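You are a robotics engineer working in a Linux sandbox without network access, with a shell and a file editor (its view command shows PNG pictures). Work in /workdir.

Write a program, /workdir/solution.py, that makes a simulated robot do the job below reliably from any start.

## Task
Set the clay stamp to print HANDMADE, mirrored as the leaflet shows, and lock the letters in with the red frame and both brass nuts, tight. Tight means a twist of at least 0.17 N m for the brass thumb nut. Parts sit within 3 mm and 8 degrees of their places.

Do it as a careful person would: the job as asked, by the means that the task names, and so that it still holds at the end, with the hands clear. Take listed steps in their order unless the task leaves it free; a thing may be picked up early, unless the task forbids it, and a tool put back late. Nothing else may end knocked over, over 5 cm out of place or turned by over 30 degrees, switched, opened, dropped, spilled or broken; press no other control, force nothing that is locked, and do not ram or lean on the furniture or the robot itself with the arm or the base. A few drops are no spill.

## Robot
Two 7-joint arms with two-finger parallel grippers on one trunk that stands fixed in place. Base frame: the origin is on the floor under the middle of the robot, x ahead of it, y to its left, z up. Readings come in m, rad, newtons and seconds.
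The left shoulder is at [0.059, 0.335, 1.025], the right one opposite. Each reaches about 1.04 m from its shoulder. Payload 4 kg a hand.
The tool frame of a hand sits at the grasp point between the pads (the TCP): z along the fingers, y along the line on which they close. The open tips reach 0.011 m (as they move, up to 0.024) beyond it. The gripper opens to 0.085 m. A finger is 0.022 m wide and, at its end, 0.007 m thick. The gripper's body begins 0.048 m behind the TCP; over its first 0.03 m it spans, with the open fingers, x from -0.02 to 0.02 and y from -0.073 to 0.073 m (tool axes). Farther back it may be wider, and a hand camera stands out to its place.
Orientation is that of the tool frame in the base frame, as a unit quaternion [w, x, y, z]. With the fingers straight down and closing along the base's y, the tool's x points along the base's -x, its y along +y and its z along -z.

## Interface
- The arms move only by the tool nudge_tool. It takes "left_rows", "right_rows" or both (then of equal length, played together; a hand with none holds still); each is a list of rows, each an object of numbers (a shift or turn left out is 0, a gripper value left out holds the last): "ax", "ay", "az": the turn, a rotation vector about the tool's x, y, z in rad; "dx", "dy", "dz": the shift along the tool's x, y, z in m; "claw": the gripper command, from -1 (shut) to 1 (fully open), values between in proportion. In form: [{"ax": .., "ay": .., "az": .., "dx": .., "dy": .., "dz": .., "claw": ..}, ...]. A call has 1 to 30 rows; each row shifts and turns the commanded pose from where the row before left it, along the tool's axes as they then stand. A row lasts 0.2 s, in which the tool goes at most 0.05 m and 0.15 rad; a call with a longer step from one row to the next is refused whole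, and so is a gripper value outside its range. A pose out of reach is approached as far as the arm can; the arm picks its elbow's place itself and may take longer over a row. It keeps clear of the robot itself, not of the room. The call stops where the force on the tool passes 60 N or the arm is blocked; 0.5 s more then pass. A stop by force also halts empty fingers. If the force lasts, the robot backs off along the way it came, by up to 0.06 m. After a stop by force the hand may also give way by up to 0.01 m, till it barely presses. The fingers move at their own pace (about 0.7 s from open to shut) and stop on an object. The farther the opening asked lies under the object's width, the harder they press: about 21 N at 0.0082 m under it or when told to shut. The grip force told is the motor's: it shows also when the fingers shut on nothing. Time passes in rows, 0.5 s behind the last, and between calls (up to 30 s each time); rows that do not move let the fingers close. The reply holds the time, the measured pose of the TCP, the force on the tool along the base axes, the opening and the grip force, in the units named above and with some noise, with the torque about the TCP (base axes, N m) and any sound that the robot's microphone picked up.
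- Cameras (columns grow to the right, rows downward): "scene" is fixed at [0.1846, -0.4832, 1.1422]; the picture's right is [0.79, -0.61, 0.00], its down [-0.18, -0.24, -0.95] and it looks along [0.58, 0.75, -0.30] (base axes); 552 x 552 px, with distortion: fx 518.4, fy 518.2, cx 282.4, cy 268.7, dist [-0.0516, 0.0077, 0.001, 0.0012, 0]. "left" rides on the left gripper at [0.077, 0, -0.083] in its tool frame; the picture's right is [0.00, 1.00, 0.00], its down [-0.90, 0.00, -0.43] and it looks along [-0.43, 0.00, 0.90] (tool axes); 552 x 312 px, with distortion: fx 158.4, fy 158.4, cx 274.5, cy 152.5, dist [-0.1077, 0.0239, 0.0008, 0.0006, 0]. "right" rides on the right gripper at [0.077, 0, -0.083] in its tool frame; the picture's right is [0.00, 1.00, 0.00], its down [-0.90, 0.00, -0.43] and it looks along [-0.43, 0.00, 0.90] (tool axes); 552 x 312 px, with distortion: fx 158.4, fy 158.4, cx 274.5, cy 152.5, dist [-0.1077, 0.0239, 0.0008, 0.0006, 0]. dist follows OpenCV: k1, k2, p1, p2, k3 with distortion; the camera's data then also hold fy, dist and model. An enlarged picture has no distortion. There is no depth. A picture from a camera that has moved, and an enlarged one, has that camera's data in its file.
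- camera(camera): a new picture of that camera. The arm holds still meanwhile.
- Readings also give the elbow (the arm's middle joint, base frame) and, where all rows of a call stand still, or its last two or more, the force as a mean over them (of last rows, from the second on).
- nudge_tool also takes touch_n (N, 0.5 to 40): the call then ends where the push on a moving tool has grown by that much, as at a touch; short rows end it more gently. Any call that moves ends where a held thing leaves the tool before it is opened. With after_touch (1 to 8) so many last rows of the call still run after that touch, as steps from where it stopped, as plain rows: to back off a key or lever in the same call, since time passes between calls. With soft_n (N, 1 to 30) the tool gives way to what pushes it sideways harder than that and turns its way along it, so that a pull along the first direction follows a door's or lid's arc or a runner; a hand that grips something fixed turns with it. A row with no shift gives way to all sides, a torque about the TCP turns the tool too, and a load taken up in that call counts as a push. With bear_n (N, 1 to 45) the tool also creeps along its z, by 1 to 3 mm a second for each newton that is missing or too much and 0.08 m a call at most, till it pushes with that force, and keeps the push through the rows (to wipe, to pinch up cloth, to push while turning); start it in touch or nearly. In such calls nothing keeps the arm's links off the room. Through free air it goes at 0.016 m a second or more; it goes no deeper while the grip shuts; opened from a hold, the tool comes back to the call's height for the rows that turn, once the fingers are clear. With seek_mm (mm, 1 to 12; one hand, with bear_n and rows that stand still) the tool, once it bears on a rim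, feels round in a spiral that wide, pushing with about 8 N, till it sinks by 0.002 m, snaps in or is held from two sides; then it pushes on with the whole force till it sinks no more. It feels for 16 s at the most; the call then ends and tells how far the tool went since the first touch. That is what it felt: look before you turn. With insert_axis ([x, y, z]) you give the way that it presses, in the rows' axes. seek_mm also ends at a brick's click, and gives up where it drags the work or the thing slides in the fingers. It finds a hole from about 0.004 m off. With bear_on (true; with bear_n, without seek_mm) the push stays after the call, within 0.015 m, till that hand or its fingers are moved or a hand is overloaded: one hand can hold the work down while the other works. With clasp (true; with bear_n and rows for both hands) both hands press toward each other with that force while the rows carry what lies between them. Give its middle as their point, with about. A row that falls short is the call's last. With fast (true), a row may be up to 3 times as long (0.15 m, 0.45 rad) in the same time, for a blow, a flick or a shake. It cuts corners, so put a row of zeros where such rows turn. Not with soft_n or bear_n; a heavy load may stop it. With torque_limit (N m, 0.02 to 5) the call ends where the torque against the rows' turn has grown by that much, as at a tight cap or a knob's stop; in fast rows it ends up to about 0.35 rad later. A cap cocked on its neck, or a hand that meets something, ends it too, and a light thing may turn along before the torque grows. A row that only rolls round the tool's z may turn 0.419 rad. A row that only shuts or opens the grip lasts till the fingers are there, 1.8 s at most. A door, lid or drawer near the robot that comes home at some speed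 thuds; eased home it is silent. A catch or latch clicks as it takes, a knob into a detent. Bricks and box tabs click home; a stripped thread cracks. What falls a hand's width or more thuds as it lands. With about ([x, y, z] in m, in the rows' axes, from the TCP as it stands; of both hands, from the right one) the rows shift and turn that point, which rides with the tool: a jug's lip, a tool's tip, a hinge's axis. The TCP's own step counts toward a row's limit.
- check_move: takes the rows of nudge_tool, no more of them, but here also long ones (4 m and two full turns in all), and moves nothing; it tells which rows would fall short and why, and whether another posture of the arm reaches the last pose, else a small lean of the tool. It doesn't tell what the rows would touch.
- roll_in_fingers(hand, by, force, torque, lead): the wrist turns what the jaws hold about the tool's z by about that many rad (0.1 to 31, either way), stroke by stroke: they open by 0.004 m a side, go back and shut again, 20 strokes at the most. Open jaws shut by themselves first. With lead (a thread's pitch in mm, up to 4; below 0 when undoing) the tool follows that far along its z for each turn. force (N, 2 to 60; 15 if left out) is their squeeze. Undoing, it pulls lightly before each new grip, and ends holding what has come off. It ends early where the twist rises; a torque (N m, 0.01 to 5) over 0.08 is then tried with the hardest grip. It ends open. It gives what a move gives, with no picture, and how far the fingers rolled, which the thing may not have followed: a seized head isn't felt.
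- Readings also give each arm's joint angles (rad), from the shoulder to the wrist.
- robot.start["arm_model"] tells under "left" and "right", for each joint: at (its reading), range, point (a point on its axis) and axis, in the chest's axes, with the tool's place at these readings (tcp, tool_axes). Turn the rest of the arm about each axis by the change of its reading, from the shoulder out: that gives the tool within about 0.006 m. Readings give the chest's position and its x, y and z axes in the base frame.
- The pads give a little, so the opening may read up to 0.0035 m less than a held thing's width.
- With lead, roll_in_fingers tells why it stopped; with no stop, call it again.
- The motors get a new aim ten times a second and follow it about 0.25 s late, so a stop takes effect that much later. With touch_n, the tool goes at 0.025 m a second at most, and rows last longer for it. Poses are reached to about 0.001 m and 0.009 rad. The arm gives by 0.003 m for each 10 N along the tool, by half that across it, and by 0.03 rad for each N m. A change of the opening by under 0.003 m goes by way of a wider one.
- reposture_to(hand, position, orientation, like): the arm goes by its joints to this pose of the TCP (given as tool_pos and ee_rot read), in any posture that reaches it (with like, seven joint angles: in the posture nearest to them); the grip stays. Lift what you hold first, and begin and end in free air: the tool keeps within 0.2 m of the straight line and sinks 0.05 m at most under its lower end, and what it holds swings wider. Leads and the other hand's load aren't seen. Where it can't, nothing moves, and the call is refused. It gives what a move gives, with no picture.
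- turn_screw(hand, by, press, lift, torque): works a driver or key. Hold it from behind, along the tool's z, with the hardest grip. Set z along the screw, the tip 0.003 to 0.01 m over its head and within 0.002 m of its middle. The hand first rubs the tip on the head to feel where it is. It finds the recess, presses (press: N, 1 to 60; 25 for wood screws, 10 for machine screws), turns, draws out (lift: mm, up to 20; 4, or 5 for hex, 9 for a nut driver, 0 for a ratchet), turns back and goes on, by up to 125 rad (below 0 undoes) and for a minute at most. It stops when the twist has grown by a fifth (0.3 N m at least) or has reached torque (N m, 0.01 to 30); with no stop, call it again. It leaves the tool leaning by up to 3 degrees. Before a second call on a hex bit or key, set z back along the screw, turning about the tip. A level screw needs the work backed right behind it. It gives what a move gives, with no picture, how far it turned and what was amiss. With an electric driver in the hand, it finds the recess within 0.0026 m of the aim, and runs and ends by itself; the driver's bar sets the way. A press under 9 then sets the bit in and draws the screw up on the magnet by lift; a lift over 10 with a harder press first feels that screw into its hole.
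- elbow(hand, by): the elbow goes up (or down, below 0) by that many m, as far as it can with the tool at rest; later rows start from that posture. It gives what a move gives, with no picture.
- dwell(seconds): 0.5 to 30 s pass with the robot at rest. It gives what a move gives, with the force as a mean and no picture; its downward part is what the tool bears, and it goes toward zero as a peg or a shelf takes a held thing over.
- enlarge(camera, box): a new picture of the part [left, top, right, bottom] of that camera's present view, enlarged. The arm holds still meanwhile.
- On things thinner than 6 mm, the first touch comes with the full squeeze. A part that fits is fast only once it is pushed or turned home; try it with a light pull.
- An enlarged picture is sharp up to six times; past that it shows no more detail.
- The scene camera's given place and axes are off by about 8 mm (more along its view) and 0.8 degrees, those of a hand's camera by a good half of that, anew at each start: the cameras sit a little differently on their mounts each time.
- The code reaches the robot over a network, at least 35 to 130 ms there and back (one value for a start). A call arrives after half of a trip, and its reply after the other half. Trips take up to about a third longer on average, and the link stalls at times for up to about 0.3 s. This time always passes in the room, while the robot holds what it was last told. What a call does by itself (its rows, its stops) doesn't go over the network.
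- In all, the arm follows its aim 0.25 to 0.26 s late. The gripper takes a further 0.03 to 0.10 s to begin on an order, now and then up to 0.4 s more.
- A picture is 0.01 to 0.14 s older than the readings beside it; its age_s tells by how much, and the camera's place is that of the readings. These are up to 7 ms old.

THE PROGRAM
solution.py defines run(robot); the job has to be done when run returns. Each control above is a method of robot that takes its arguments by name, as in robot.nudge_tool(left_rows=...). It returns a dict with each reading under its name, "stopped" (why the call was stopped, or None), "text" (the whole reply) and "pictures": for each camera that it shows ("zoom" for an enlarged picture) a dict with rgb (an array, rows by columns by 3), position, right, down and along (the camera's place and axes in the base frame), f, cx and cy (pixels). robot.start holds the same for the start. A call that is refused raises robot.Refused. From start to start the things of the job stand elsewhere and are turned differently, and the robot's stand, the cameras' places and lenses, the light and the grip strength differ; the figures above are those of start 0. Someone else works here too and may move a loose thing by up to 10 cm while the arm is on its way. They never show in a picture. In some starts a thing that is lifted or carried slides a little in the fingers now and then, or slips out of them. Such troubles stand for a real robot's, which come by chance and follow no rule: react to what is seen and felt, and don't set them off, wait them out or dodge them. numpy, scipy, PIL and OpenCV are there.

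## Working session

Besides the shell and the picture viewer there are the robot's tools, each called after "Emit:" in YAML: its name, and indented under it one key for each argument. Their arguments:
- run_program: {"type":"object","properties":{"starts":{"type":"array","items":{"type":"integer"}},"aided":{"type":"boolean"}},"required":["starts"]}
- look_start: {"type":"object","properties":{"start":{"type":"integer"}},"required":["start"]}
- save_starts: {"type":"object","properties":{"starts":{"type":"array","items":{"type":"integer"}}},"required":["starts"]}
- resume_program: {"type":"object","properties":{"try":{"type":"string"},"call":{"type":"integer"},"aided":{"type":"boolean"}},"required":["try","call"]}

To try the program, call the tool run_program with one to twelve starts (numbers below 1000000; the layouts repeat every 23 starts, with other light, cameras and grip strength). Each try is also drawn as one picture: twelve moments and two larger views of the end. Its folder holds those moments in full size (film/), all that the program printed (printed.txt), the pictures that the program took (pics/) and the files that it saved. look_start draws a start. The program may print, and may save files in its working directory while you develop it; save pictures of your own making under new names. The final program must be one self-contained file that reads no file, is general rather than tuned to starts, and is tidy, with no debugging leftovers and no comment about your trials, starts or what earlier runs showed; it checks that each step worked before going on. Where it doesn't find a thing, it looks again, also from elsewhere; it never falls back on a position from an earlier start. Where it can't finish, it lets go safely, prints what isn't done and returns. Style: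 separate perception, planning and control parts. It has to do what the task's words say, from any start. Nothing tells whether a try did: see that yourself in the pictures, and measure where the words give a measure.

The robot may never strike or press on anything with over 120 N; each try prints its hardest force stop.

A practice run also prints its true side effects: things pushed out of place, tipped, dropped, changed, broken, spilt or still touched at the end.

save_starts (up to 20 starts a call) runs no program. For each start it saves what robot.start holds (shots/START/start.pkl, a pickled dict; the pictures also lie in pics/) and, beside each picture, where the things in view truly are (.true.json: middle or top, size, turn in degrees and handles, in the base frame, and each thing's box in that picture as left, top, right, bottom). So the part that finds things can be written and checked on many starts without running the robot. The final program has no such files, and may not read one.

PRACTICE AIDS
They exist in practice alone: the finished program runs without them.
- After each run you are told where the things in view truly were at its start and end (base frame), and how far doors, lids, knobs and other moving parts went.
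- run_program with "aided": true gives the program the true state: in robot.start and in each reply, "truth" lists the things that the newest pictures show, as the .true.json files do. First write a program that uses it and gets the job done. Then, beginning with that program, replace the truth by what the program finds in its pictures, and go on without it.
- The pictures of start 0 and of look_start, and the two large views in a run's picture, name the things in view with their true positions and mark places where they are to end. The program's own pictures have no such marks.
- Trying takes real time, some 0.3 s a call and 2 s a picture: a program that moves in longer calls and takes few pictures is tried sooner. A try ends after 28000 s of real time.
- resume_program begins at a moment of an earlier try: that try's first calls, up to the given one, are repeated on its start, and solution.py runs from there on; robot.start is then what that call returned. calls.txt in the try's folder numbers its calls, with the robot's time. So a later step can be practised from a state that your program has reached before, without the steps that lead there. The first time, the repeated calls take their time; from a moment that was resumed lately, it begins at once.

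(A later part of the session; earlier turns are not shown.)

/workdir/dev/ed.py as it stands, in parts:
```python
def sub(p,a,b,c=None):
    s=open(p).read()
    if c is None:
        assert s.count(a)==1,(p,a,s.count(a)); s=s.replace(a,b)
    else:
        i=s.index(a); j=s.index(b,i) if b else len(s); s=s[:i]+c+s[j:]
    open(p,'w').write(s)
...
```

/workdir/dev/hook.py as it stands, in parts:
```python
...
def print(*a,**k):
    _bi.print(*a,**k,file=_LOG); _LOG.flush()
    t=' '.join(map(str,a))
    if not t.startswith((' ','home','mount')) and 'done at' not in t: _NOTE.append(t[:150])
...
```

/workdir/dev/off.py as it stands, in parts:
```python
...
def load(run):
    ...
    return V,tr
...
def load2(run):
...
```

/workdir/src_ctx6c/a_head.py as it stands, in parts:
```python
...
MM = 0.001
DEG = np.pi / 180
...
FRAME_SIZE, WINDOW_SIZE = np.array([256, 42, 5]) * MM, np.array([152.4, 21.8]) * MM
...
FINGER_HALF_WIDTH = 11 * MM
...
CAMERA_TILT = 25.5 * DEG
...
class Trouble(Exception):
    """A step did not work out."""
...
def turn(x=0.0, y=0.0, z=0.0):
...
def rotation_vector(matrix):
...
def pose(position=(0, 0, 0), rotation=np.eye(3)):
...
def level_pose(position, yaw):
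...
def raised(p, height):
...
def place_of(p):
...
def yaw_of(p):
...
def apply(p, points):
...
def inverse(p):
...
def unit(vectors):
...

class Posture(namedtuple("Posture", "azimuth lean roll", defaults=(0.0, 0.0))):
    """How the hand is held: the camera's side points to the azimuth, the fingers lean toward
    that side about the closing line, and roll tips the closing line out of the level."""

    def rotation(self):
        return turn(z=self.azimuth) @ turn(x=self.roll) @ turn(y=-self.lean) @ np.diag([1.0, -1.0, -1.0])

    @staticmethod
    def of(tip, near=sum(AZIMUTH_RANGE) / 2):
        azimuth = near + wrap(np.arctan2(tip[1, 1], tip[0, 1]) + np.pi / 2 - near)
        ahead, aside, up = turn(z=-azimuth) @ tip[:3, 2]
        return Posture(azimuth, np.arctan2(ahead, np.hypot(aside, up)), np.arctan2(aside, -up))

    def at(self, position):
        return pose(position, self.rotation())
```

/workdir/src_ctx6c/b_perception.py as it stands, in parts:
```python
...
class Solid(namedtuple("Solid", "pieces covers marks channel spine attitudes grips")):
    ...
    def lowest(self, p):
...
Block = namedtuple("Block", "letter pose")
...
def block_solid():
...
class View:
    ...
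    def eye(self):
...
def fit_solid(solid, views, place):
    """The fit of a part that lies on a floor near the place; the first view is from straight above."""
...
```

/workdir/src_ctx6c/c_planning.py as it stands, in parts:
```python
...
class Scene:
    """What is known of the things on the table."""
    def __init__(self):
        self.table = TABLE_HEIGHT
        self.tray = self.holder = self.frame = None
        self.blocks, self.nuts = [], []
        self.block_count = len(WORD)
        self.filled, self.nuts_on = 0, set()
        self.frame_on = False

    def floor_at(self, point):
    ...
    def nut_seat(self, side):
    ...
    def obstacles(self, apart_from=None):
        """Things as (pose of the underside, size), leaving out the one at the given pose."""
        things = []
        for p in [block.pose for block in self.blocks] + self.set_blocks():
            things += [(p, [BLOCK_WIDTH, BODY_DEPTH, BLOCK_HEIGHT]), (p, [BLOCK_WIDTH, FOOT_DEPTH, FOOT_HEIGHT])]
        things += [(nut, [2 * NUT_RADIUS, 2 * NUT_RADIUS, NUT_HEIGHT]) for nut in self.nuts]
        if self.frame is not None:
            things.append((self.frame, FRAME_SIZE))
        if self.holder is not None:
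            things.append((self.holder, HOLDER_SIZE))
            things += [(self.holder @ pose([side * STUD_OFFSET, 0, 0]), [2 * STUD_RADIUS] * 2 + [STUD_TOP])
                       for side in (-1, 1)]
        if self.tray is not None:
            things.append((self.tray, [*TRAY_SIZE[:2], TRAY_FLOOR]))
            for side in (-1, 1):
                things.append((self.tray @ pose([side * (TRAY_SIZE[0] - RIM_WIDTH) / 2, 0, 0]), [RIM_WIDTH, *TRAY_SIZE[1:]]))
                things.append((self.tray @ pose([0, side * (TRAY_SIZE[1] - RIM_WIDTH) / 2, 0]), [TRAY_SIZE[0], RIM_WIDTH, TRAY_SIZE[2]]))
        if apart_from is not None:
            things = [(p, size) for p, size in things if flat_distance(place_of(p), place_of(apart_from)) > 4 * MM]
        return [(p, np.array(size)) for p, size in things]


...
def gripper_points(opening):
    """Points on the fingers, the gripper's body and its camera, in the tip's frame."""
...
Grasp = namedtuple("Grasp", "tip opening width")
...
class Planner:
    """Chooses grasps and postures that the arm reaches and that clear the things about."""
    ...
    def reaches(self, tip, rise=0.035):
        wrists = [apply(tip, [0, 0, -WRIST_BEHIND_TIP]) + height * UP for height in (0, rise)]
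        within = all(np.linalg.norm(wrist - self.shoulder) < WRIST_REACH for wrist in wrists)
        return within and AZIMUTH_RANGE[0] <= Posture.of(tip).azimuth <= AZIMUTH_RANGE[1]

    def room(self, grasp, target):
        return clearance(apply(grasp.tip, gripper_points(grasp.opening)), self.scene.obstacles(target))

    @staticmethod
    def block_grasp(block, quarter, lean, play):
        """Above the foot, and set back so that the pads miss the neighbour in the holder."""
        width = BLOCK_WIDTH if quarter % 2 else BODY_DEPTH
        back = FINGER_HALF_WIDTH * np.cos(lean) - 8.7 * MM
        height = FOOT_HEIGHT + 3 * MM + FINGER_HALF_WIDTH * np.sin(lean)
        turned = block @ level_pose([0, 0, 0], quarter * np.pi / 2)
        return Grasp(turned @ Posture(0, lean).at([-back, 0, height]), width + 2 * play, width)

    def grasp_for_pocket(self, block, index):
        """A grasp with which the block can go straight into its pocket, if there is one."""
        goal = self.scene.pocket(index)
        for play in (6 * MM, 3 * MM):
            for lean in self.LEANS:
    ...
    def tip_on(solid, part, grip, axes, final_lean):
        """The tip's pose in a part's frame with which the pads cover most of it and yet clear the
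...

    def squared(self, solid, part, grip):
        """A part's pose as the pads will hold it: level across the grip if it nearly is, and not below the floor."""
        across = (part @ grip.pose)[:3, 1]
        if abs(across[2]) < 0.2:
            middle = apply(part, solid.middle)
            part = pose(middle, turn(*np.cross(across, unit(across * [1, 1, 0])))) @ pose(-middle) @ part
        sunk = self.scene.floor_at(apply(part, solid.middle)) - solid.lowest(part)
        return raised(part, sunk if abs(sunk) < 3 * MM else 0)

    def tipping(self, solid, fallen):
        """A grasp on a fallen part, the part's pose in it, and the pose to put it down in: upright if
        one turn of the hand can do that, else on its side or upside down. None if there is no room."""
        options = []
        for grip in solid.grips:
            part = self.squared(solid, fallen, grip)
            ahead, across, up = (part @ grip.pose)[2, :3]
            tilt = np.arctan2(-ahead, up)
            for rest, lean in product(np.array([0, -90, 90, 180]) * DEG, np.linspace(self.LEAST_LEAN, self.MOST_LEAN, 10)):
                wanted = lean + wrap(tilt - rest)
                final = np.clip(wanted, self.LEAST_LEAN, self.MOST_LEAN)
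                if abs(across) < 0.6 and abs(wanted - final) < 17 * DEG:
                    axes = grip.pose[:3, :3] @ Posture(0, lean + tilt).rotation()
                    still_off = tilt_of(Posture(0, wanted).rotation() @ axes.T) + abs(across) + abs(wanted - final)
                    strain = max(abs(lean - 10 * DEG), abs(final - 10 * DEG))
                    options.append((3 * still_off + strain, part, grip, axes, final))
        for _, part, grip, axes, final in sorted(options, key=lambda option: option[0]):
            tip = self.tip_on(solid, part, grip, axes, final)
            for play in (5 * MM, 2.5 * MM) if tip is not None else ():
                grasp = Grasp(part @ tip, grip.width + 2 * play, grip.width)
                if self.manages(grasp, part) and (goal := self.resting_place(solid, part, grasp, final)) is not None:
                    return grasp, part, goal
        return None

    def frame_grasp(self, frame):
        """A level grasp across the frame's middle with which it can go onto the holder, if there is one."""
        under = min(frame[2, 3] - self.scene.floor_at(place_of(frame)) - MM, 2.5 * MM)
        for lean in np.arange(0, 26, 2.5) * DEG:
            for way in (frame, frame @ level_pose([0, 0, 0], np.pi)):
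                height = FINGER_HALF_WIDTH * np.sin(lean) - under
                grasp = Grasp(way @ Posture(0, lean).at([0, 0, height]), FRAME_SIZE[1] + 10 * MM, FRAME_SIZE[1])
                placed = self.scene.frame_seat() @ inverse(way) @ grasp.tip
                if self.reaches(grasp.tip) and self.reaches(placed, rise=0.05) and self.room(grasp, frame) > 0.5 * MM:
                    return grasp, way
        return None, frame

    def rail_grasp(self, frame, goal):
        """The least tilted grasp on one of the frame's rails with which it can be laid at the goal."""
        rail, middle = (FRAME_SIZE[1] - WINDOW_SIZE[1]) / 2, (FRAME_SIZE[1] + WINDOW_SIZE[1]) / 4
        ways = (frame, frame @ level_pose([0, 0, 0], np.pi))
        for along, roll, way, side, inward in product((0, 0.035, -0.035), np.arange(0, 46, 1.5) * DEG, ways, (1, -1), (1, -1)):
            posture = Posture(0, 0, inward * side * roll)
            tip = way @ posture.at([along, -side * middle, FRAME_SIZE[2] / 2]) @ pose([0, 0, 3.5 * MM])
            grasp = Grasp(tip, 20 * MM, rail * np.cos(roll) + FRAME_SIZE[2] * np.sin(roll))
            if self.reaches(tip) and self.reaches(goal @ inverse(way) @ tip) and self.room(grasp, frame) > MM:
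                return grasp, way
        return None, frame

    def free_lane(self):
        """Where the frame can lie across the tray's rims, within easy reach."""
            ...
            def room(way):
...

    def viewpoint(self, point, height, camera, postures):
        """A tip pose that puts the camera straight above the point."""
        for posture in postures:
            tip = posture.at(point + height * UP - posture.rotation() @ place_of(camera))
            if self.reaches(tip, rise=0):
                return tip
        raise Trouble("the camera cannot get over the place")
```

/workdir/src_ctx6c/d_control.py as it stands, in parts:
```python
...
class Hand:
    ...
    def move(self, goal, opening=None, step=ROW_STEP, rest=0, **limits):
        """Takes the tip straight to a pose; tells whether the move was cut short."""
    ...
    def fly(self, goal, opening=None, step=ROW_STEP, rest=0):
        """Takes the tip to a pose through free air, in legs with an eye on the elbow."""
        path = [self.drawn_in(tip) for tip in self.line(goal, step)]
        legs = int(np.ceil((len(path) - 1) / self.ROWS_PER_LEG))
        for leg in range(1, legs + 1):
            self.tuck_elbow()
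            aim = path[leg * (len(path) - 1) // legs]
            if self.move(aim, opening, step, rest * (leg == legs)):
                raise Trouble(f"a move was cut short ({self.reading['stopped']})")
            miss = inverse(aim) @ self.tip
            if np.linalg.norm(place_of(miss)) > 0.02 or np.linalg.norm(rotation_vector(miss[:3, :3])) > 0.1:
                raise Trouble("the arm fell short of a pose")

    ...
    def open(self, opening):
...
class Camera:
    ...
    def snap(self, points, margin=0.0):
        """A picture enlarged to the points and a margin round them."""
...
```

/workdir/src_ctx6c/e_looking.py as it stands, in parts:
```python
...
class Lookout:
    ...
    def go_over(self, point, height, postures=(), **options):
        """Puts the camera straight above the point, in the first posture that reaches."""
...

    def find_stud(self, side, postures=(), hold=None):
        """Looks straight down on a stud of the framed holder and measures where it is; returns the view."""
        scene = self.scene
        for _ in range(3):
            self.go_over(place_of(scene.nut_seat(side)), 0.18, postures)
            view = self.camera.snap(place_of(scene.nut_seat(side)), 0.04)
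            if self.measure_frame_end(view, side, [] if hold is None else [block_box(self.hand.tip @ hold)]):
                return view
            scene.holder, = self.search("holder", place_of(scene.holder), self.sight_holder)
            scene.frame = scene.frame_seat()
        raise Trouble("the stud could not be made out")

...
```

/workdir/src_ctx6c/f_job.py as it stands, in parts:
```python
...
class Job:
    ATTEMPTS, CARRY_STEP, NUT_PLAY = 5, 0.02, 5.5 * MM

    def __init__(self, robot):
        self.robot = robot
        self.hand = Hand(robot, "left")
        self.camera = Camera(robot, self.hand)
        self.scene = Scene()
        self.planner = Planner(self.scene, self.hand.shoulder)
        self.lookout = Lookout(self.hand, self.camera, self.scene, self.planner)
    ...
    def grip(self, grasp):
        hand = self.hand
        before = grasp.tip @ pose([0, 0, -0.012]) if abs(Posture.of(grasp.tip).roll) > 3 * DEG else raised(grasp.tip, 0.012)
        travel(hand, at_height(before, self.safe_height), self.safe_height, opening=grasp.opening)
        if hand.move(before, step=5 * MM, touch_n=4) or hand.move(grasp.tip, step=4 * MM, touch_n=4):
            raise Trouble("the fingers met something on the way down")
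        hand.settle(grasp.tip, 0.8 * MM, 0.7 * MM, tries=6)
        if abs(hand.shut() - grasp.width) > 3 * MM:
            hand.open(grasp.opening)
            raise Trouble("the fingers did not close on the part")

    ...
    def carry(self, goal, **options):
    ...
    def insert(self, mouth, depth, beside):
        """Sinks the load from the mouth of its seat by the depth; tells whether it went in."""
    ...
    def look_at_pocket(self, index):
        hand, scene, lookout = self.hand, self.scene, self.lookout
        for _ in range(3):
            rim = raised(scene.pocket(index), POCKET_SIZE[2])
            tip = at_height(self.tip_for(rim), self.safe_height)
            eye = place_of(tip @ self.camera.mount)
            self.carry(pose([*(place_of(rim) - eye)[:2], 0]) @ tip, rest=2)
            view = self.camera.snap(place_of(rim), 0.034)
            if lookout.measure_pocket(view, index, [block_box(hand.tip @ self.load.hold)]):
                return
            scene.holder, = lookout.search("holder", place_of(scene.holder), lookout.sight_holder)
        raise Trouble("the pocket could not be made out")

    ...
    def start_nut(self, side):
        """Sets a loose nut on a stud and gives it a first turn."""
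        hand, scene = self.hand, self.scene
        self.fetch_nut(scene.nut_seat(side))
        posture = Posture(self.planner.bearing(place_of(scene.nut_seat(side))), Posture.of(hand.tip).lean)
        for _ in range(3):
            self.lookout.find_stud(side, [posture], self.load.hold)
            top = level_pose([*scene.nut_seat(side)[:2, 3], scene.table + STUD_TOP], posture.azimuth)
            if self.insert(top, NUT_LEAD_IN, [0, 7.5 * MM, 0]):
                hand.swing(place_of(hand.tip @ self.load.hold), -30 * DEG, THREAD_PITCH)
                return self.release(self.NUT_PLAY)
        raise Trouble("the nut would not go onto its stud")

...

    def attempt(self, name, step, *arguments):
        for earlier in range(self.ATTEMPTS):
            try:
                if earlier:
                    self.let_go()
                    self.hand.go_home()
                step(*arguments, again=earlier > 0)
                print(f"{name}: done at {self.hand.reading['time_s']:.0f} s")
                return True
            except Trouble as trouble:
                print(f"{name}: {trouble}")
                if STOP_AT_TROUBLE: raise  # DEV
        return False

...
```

View /workdir/pics/m1.png

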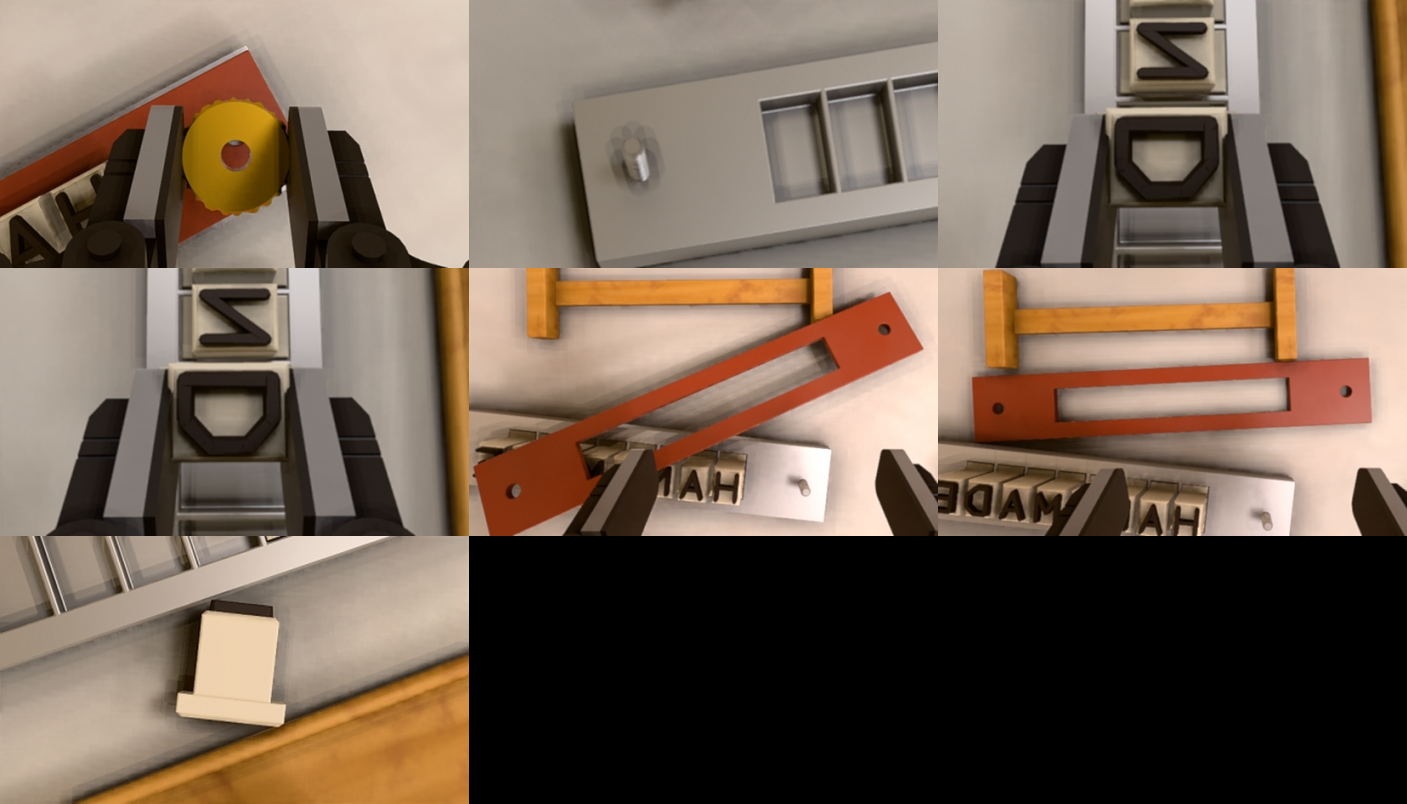

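```bash
cd /workdir && python3 - <<'EOF'
import sys; sys.path.insert(0,'dev')
from ed import *
# snags and the table
sub(C,'''        self.blocks, self.nuts = [], []
''','''        self.blocks, self.nuts, self.failed_tips = [], [], []
''')
sub(C,'''        things = []
        for p in [block.pose''','''        things = [(pose(), [4, 4, self.table])]
        for p in [block.pose''')
sub(C,'''    def room(self, grasp, target):
''','''    def room(self, grasp, target):
        """How far the gripper stays from other things; a grasp like one that has failed has no room."""
        if any(alike(grasp.tip, tip, 8 * MM, 12 * DEG) for tip in self.scene.failed_tips):
            return 0.0
''')
sub(H,'''class Posture(''','''def alike(a, b, distance, angle):
    between = inverse(a) @ b
    return np.linalg.norm(place_of(between)) < distance and np.linalg.norm(rotation_vector(between[:3, :3])) < angle


class Posture(''')
sub(D,'''            miss = inverse(aim) @ self.tip
            if np.linalg.norm(place_of(miss)) > 0.02 or np.linalg.norm(rotation_vector(miss[:3, :3])) > 0.1:
''','''            if not alike(aim, self.tip, 0.02, 0.1):
''')
sub(J,'''        if hand.move(before, step=5 * MM, touch_n=4) or hand.move(grasp.tip, step=4 * MM, touch_n=4):
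''','''        if hand.move(before, step=5 * MM, touch_n=4) or hand.move(grasp.tip, step=4 * MM, touch_n=4):
            self.scene.failed_tips.append(grasp.tip)
''')
sub(J,'''            hand.open(grasp.opening)
            raise Trouble("the fingers did not close''','''            self.scene.failed_tips.append(grasp.tip)
            hand.open(grasp.opening)
            raise Trouble("the fingers did not close''')
sub(J,'''    def attempt(self, name, step, *arguments):
''','''    def attempt(self, name, step, *arguments):
        self.scene.failed_tips = []
''')
sub(J,'ATTEMPTS, CARRY_STEP, NUT_PLAY = 5,','ATTEMPTS, CARRY_STEP, NUT_PLAY = 7,')
# rail grasp
sub(C,'        for along, roll, way, side, inward in product(','        return None, frame\n\n    def free_lane','''        choices = product(np.array([0, 20, 35]) * DEG, (0, 0.035, -0.035), np.arange(0, 46, 1.5) * DEG, ways, (1, -1), (1, -1))
        for lean, along, roll, way, side, inward in choices:
            place = [along, -side * middle, FRAME_SIZE[2] / 2 + FINGER_HALF_WIDTH * np.sin(lean)]
            tip = way @ Posture(0, lean, inward * side * roll).at(place) @ pose([0, 0, 3.5 * MM])
            lift = max(self.scene.table + 0.8 * MM - apply(tip, gripper_points(20 * MM))[:, 2].min(), 0)
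            grasp = Grasp(raised(tip, lift), 20 * MM, rail * np.cos(roll) + FRAME_SIZE[2] * np.sin(roll))
            reached = self.reaches(grasp.tip) and self.reaches(goal @ inverse(way) @ grasp.tip)
            if lift < 3.7 * MM and reached and self.room(grasp, frame) > 0.7 * MM:
                return grasp, way
''')
# skewed tipping
sub(C,'    def squared(self, solid, part, grip):','        sunk = ','''    def squared(self, solid, part, grip, skew):
        """A part's pose as the pads will hold it: turned by the skew, level across the grip if it
        nearly is, and on the floor if it nearly is."""
        across, middle = (part @ grip.pose)[:3, 1], apply(part, solid.middle)
        levelling = np.cross(across, unit(across * [1, 1, 0])) if abs(across[2]) < 0.2 else np.zeros(3)
        part = pose(middle, turn(z=skew) @ turn(*levelling)) @ pose(-middle) @ part
''')
sub(C,'self.scene.floor_at(apply(part, solid.middle)) - solid.lowest(part)','self.scene.floor_at(middle) - solid.lowest(part)')
sub(C,'''        for grip in solid.grips:
            part = self.squared(solid, fallen, grip)
''','''        for grip, skew in product(solid.grips, (0, 20 * DEG, -20 * DEG)):
            part = self.squared(solid, fallen, grip, skew)
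''')
sub(C,'                    options.append((3 * still_off','                grasp = Grasp(part @ tip','''                    plays = [5.5 * MM] if skew else [5 * MM, 2.5 * MM]
                    options.append((3 * still_off + strain + 30 * abs(skew), part, grip, axes, final, plays))
        for _, part, grip, axes, final, plays in sorted(options, key=lambda option: option[0]):
            tip = self.tip_on(solid, part, grip, axes, final)
            for play in plays if tip is not None else ():
''')
# looking past the load
sub(C,'''    def viewpoint(self''','''    @staticmethod
    def step_back(posture, height):
        """Where the camera has to be, from straight above a place, to see it past a thing in the fingers."""
        return turn(z=posture.azimuth) @ [-height * np.tan(max(posture.lean - CAMERA_TILT, 0)), 0, 0]

    def viewpoint(self''')
sub(J,'''            self.carry(pose([*(place_of(rim) - eye)[:2], 0]) @ tip, rest=2)
''','''            over = place_of(rim) + self.planner.step_back(Posture.of(tip), eye[2] - rim[2, 3])
            self.carry(pose([*(over - eye)[:2], 0]) @ tip, rest=2)
''')
sub(L,'    def find_stud(self, side, postures=(), hold=None):','            view = self.camera.snap(place_of(scene.nut_seat(side)), 0.04)','''    def find_stud(self, side, posture=None, hold=None):
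        """Looks down on a stud of the framed holder and measures where it is; returns the view."""
        scene = self.scene
        for _ in range(3):
            stud = place_of(scene.nut_seat(side))
            if posture is None:
                self.go_over(stud, 0.18)
            else:
                self.go_over(stud + self.planner.step_back(posture, 0.18), 0.18, [posture])
''')
sub(L,'view = self.camera.snap(place_of(scene.nut_seat(side)), 0.04)','view = self.camera.snap(stud, 0.04)')
sub(J,'self.lookout.find_stud(side, [posture], self.load.hold)','self.lookout.find_stud(side, posture, self.load.hold)')
EOF
cat > dev/t29.py <<'EOF'
from off import *
exec(open('/workdir/src/c_planning.py').read())
def scene(run):
    d=pickle.loads(pickle.load(open(f'runs/{run}/states.pkl','rb'))[-1][2])[0]
    sc=Scene(); sc.__dict__.update(d); sc.blocks=[Block(*b) for b in sc.blocks]
    return sc,Planner(sc,np.array([.059,.335,1.025]))
sc,pl=scene('031_start11'); t=time.process_time()
for dx in (0,.01,.02,.04,-.01):
  for dy in (0,.1):
    f=level_pose(place_of(sc.frame)+[dx,dy,0],yaw_of(sc.frame)); old=sc.frame; sc.frame=f
    gr=pl.rail_grasp(f,pl.free_lane())[0]; print(dx,dy,pl.frame_grasp(f)[0] is not None,gr and (np.degrees(Posture.of(gr.tip)),place_of(gr.tip)*1e3),round(time.process_time()-t,1)); sc.frame=old
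sc,pl=scene('031_start20'); V=load2('runs/031_start20')
p=fit_solid(block_solid(),V[46:49],np.array([.683,.1,.74])).pose
r=pl.tipping(block_solid(),p); print(r and (np.degrees(Posture.of(r[0].tip)),r[0].opening))
EOF
python3 dev/t29.py;  python3 dev/t24.py | cut -c1-150 | grep 'brass\|FAIL'
```

```text
0 0 False (array([-87.09,  35.  ,   6.  ]), array([820.17,  97.87, 749.08])) 0.3
0 0.1 False (array([-87.09,  35.  ,   6.  ]), array([821.95, 162.91, 749.08])) 0.5
0.01 0 False None 0.7
0.01 0.1 False None 1.0
0.02 0 False (array([-87.09,  35.  ,   6.  ]), array([811.87,  26.34, 749.08])) 1.2
0.02 0.1 False (array([-87.09,  20.  ,   4.5 ]), array([808.23, 197.05, 746.1 ])) 1.4
0.04 0 False None 1.5
0.04 0.1 False None 1.7
-0.01 0 False (array([-87.09,  35.  ,   6.  ]), array([813.73,  27.96, 749.08])) 2.0
-0.01 0.1 False (array([-87.09,  20.  ,   4.5 ]), array([810.09, 198.68, 746.1 ])) 2.2
(array([-6.16,  5.  ,  0.  ]), 0.031)
1 letter 56 166 FAIL 0s
2 brass 180 176 [28 55  0]>[ 35 -35] 90 | [35 55  0]>[-119  -35] 0 0s
8 letter 101 102 FAIL 0s
9 brass 180 177 [-162    5    0]>[73  8] 180 | [73 55  0]>[ 73 -35] 90 | [73 55  0]>[-106  -35] 0 0s
12 brass 25 27 [90 -5  0]>[71 22] 0 0s
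13 brass 90 87 [-93  25   0]>[-123   22] 90 | [57 55  0]>[-123  -35] 0 0s
16 letter 57 163 FAIL 0s
18 letter 91 102 FAIL 0s
19 brass 26 25 [-55  25   0]>[-109    0] 0 0s
20 brass 180 175 [-96  55   0]>[-98 -35] 94 | [ 82 -35   0]>[56 55] 4 0s
22 brass 144 150 [28 15 17]>[ 38 -35] 104 | [38 55  0]>[-117  -35] 14 3s
27 brass 140 145 [-92  35   0]>[-117  -22] 90 | [-117   55    0]>[ 63 -35] 0 0s
```

```bash
cd /workdir && wc -l src/*.py && cat dev/build.py && cat src/a_head.py
```

```text
   158 src/a_head.py
   518 src/b_perception.py
   317 src/c_planning.py
   215 src/d_control.py
   382 src/e_looking.py
   425 src/f_job.py
  2015 total
import sys,re
parts=['a_head','b_perception','e_looking','c_planning','d_control','f_job']
s=''.join(open(f'/workdir/src/{p}.py').read() for p in parts)
if 'final' in sys.argv:
    s=''.join(l for l in s.splitlines(True) if '# DEV' not in l)
else:
    s+=open('/workdir/dev/hook.py').read()
    for a in sys.argv[1:]: s+=open(a).read()
open('/workdir/solution.py','w').write(s)
compile(s,'solution.py','exec')
"""Set the clay stamp to print HANDMADE and lock the letters in with the frame and both nuts.

The left arm does the work, guided by its hand camera. Lengths are in m, angles in rad and
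poses are 4 x 4 matrices in the base frame.
"""
from collections import namedtuple
from functools import lru_cache
from itertools import chain, product

import cv2
import numpy as np
from scipy import ndimage
from scipy.optimize import least_squares
from scipy.spatial.transform import Rotation

MM = 0.001
DEG = np.pi / 180
UP = np.array([0.0, 0.0, 1.0])

WORD = "HANDMADE"

# The parts. Each has its origin in the middle of its underside.
# A block's y runs to the top of its letter; the x of holder, frame and tray is their long side.
TABLE_HEIGHT = 0.74
BLOCK_WIDTH, BODY_DEPTH, FOOT_DEPTH = 16 * MM, 20 * MM, 28 * MM
BLOCK_HEIGHT, FOOT_HEIGHT, GLYPH_RELIEF = 30.5 * MM, 5 * MM, 2.4 * MM
GLYPH_SIZE, STROKE_RADIUS = np.array([10.47, 14.0]) * MM, 1.4 * MM
HOLDER_SIZE = np.array([256, 46, 13]) * MM
POCKET_SIZE, POCKET_PITCH = np.array([17.4, 29.4, 5]) * MM, 19 * MM
STUD_OFFSET, STUD_RADIUS, STUD_TOP = 112 * MM, 3 * MM, 29.5 * MM
FRAME_SIZE, WINDOW_SIZE = np.array([256, 42, 5]) * MM, np.array([152.4, 21.8]) * MM
FRAME_HOLE_RADIUS, REST_HEIGHT = 3.85 * MM, 14 * MM
NUT_RADIUS, NUT_HEIGHT, THREAD_PITCH = 12.5 * MM, 12 * MM, 1 * MM
COLLAR_RADIUS, COLLAR_HEIGHT = 7.7 * MM, 4 * MM
NUT_LEAD_IN, TIGHT = 4.5 * MM, 0.17
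TRAY_SIZE, TRAY_FLOOR, RIM_WIDTH = np.array([290, 145, 11]) * MM, 4.7 * MM, 6 * MM

# Centre lines of the letters' strokes in a unit square, as they print.
FONT = {
    "H": [[(0, 0), (0, 1)], [(1, 0), (1, 1)], [(0, .5), (1, .5)]],
    "A": [[(0, 0), (.5, 1), (1, 0)], [(.16, .3), (.84, .3)]],
    "N": [[(0, 0), (0, 1), (1, 0), (1, 1)]],
    "D": [[(0, 0), (0, 1), (.6, 1), (1, .75), (1, .25), (.6, 0), (0, 0)]],
    "M": [[(0, 0), (0, 1), (.5, .35), (1, 1), (1, 0)]],
    "E": [[(1, 1), (0, 1), (0, 0), (1, 0)], [(0, .5), (.8, .5)]],
    "K": [[(0, 0), (0, 1)], [(0, .4), (1, 1)], [(.3, .58), (1, 0)]],
    "T": [[(0, 1), (1, 1)], [(.5, 1), (.5, 0)]],
}
SAME_UPSIDE_DOWN = "HN"

# The robot. The "tip" is the point between the ends of the nearly shut fingers.
TIP_BEYOND_TCP = 24 * MM
WRIST_BEHIND_TIP = 333.5 * MM
SHOULDER_ON_CHEST = np.array([0.059, 0.335, 0.0])
WRIST_REACH = 0.727
AZIMUTH_RANGE = (-172 * DEG, 135 * DEG)
ELBOW_LIMIT, ELBOW_SWING, WRIST_LIMIT = 0.44, 0.12, 0.38
FINGER_HALF_WIDTH = 11 * MM
FULL_OPENING = 85 * MM
CAMERA_TILT = 25.5 * DEG
HOME_PLACE, HOME_JOINTS = (0.40, 0.28, 1.05), (0.14, 0.08, 0.0, 1.68, 0.0, 1.38, 1.43)
PARKING_PLACE = (0.28, -0.20, 1.15)
TRAVEL_HEIGHT = 66 * MM

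# Views for calibrating the camera: place along the tray, azimuth and lean in degrees, distance.
CALIBRATION_VIEWS = [(-0.07, 0, 25.5, 0.165), (0.07, 0, 25.5, 0.165), (-0.04, 70, 10, 0.16), (0.0, 0, 45, 0.18),
                     (0.03, -30, 0, 0.15), (0.04, -75, 40, 0.18), (0.06, -90, 25.5, 0.155), (-0.06, -90, 25.5, 0.155),
                     (0.0, -165, 0, 0.15), (0.0, -90, 25.5, 0.26)]


class Trouble(Exception):
    """A step did not work out."""


# ---------------------------------------------------------------- geometry

def turn(x=0.0, y=0.0, z=0.0):
    return Rotation.from_rotvec([x, y, z]).as_matrix()


def rotation_vector(matrix):
    return Rotation.from_matrix(matrix).as_rotvec()


def pose(position=(0, 0, 0), rotation=np.eye(3)):
    result = np.eye(4)
    result[:3, :3], result[:3, 3] = rotation, position
    return result


def level_pose(position, yaw):
    return pose(position, turn(z=yaw))


def raised(p, height):
    return pose(height * UP) @ p


def at_height(p, height):
    return raised(p, height - p[2, 3])


def small_motion(twist):
    return pose(twist[:3], turn(*twist[3:]))


def place_of(p):
    return p[:3, 3].copy()


def yaw_of(p):
    return np.arctan2(p[1, 0], p[0, 0])


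def tilt_of(p):
    return np.arccos(np.clip(p[2, 2], -1, 1))


def apply(p, points):
    return np.asarray(points) @ p[:3, :3].T + p[:3, 3]


def inverse(p):
    return np.linalg.inv(p)


def unit(vectors):
    return vectors / np.linalg.norm(vectors, axis=-1, keepdims=True)


def wrap(angle, period=2 * np.pi):
    return (angle + period / 2) % period - period / 2


def flat_distance(a, b):
    return float(np.hypot(a[0] - b[0], a[1] - b[1]))


def alike(a, b, distance, angle):
    between = inverse(a) @ b
    return np.linalg.norm(place_of(between)) < distance and np.linalg.norm(rotation_vector(between[:3, :3])) < angle


class Posture(namedtuple("Posture", "azimuth lean roll", defaults=(0.0, 0.0))):
    """How the hand is held: the camera's side points to the azimuth, the fingers lean toward
    that side about the closing line, and roll tips the closing line out of the level."""

    def rotation(self):
        return turn(z=self.azimuth) @ turn(x=self.roll) @ turn(y=-self.lean) @ np.diag([1.0, -1.0, -1.0])

    @staticmethod
    def of(tip, near=sum(AZIMUTH_RANGE) / 2):
        azimuth = near + wrap(np.arctan2(tip[1, 1], tip[0, 1]) + np.pi / 2 - near)
        ahead, aside, up = turn(z=-azimuth) @ tip[:3, 2]
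        return Posture(azimuth, np.arctan2(ahead, np.hypot(aside, up)), np.arctan2(aside, -up))

    def at(self, position):
        return pose(position, self.rotation())
```

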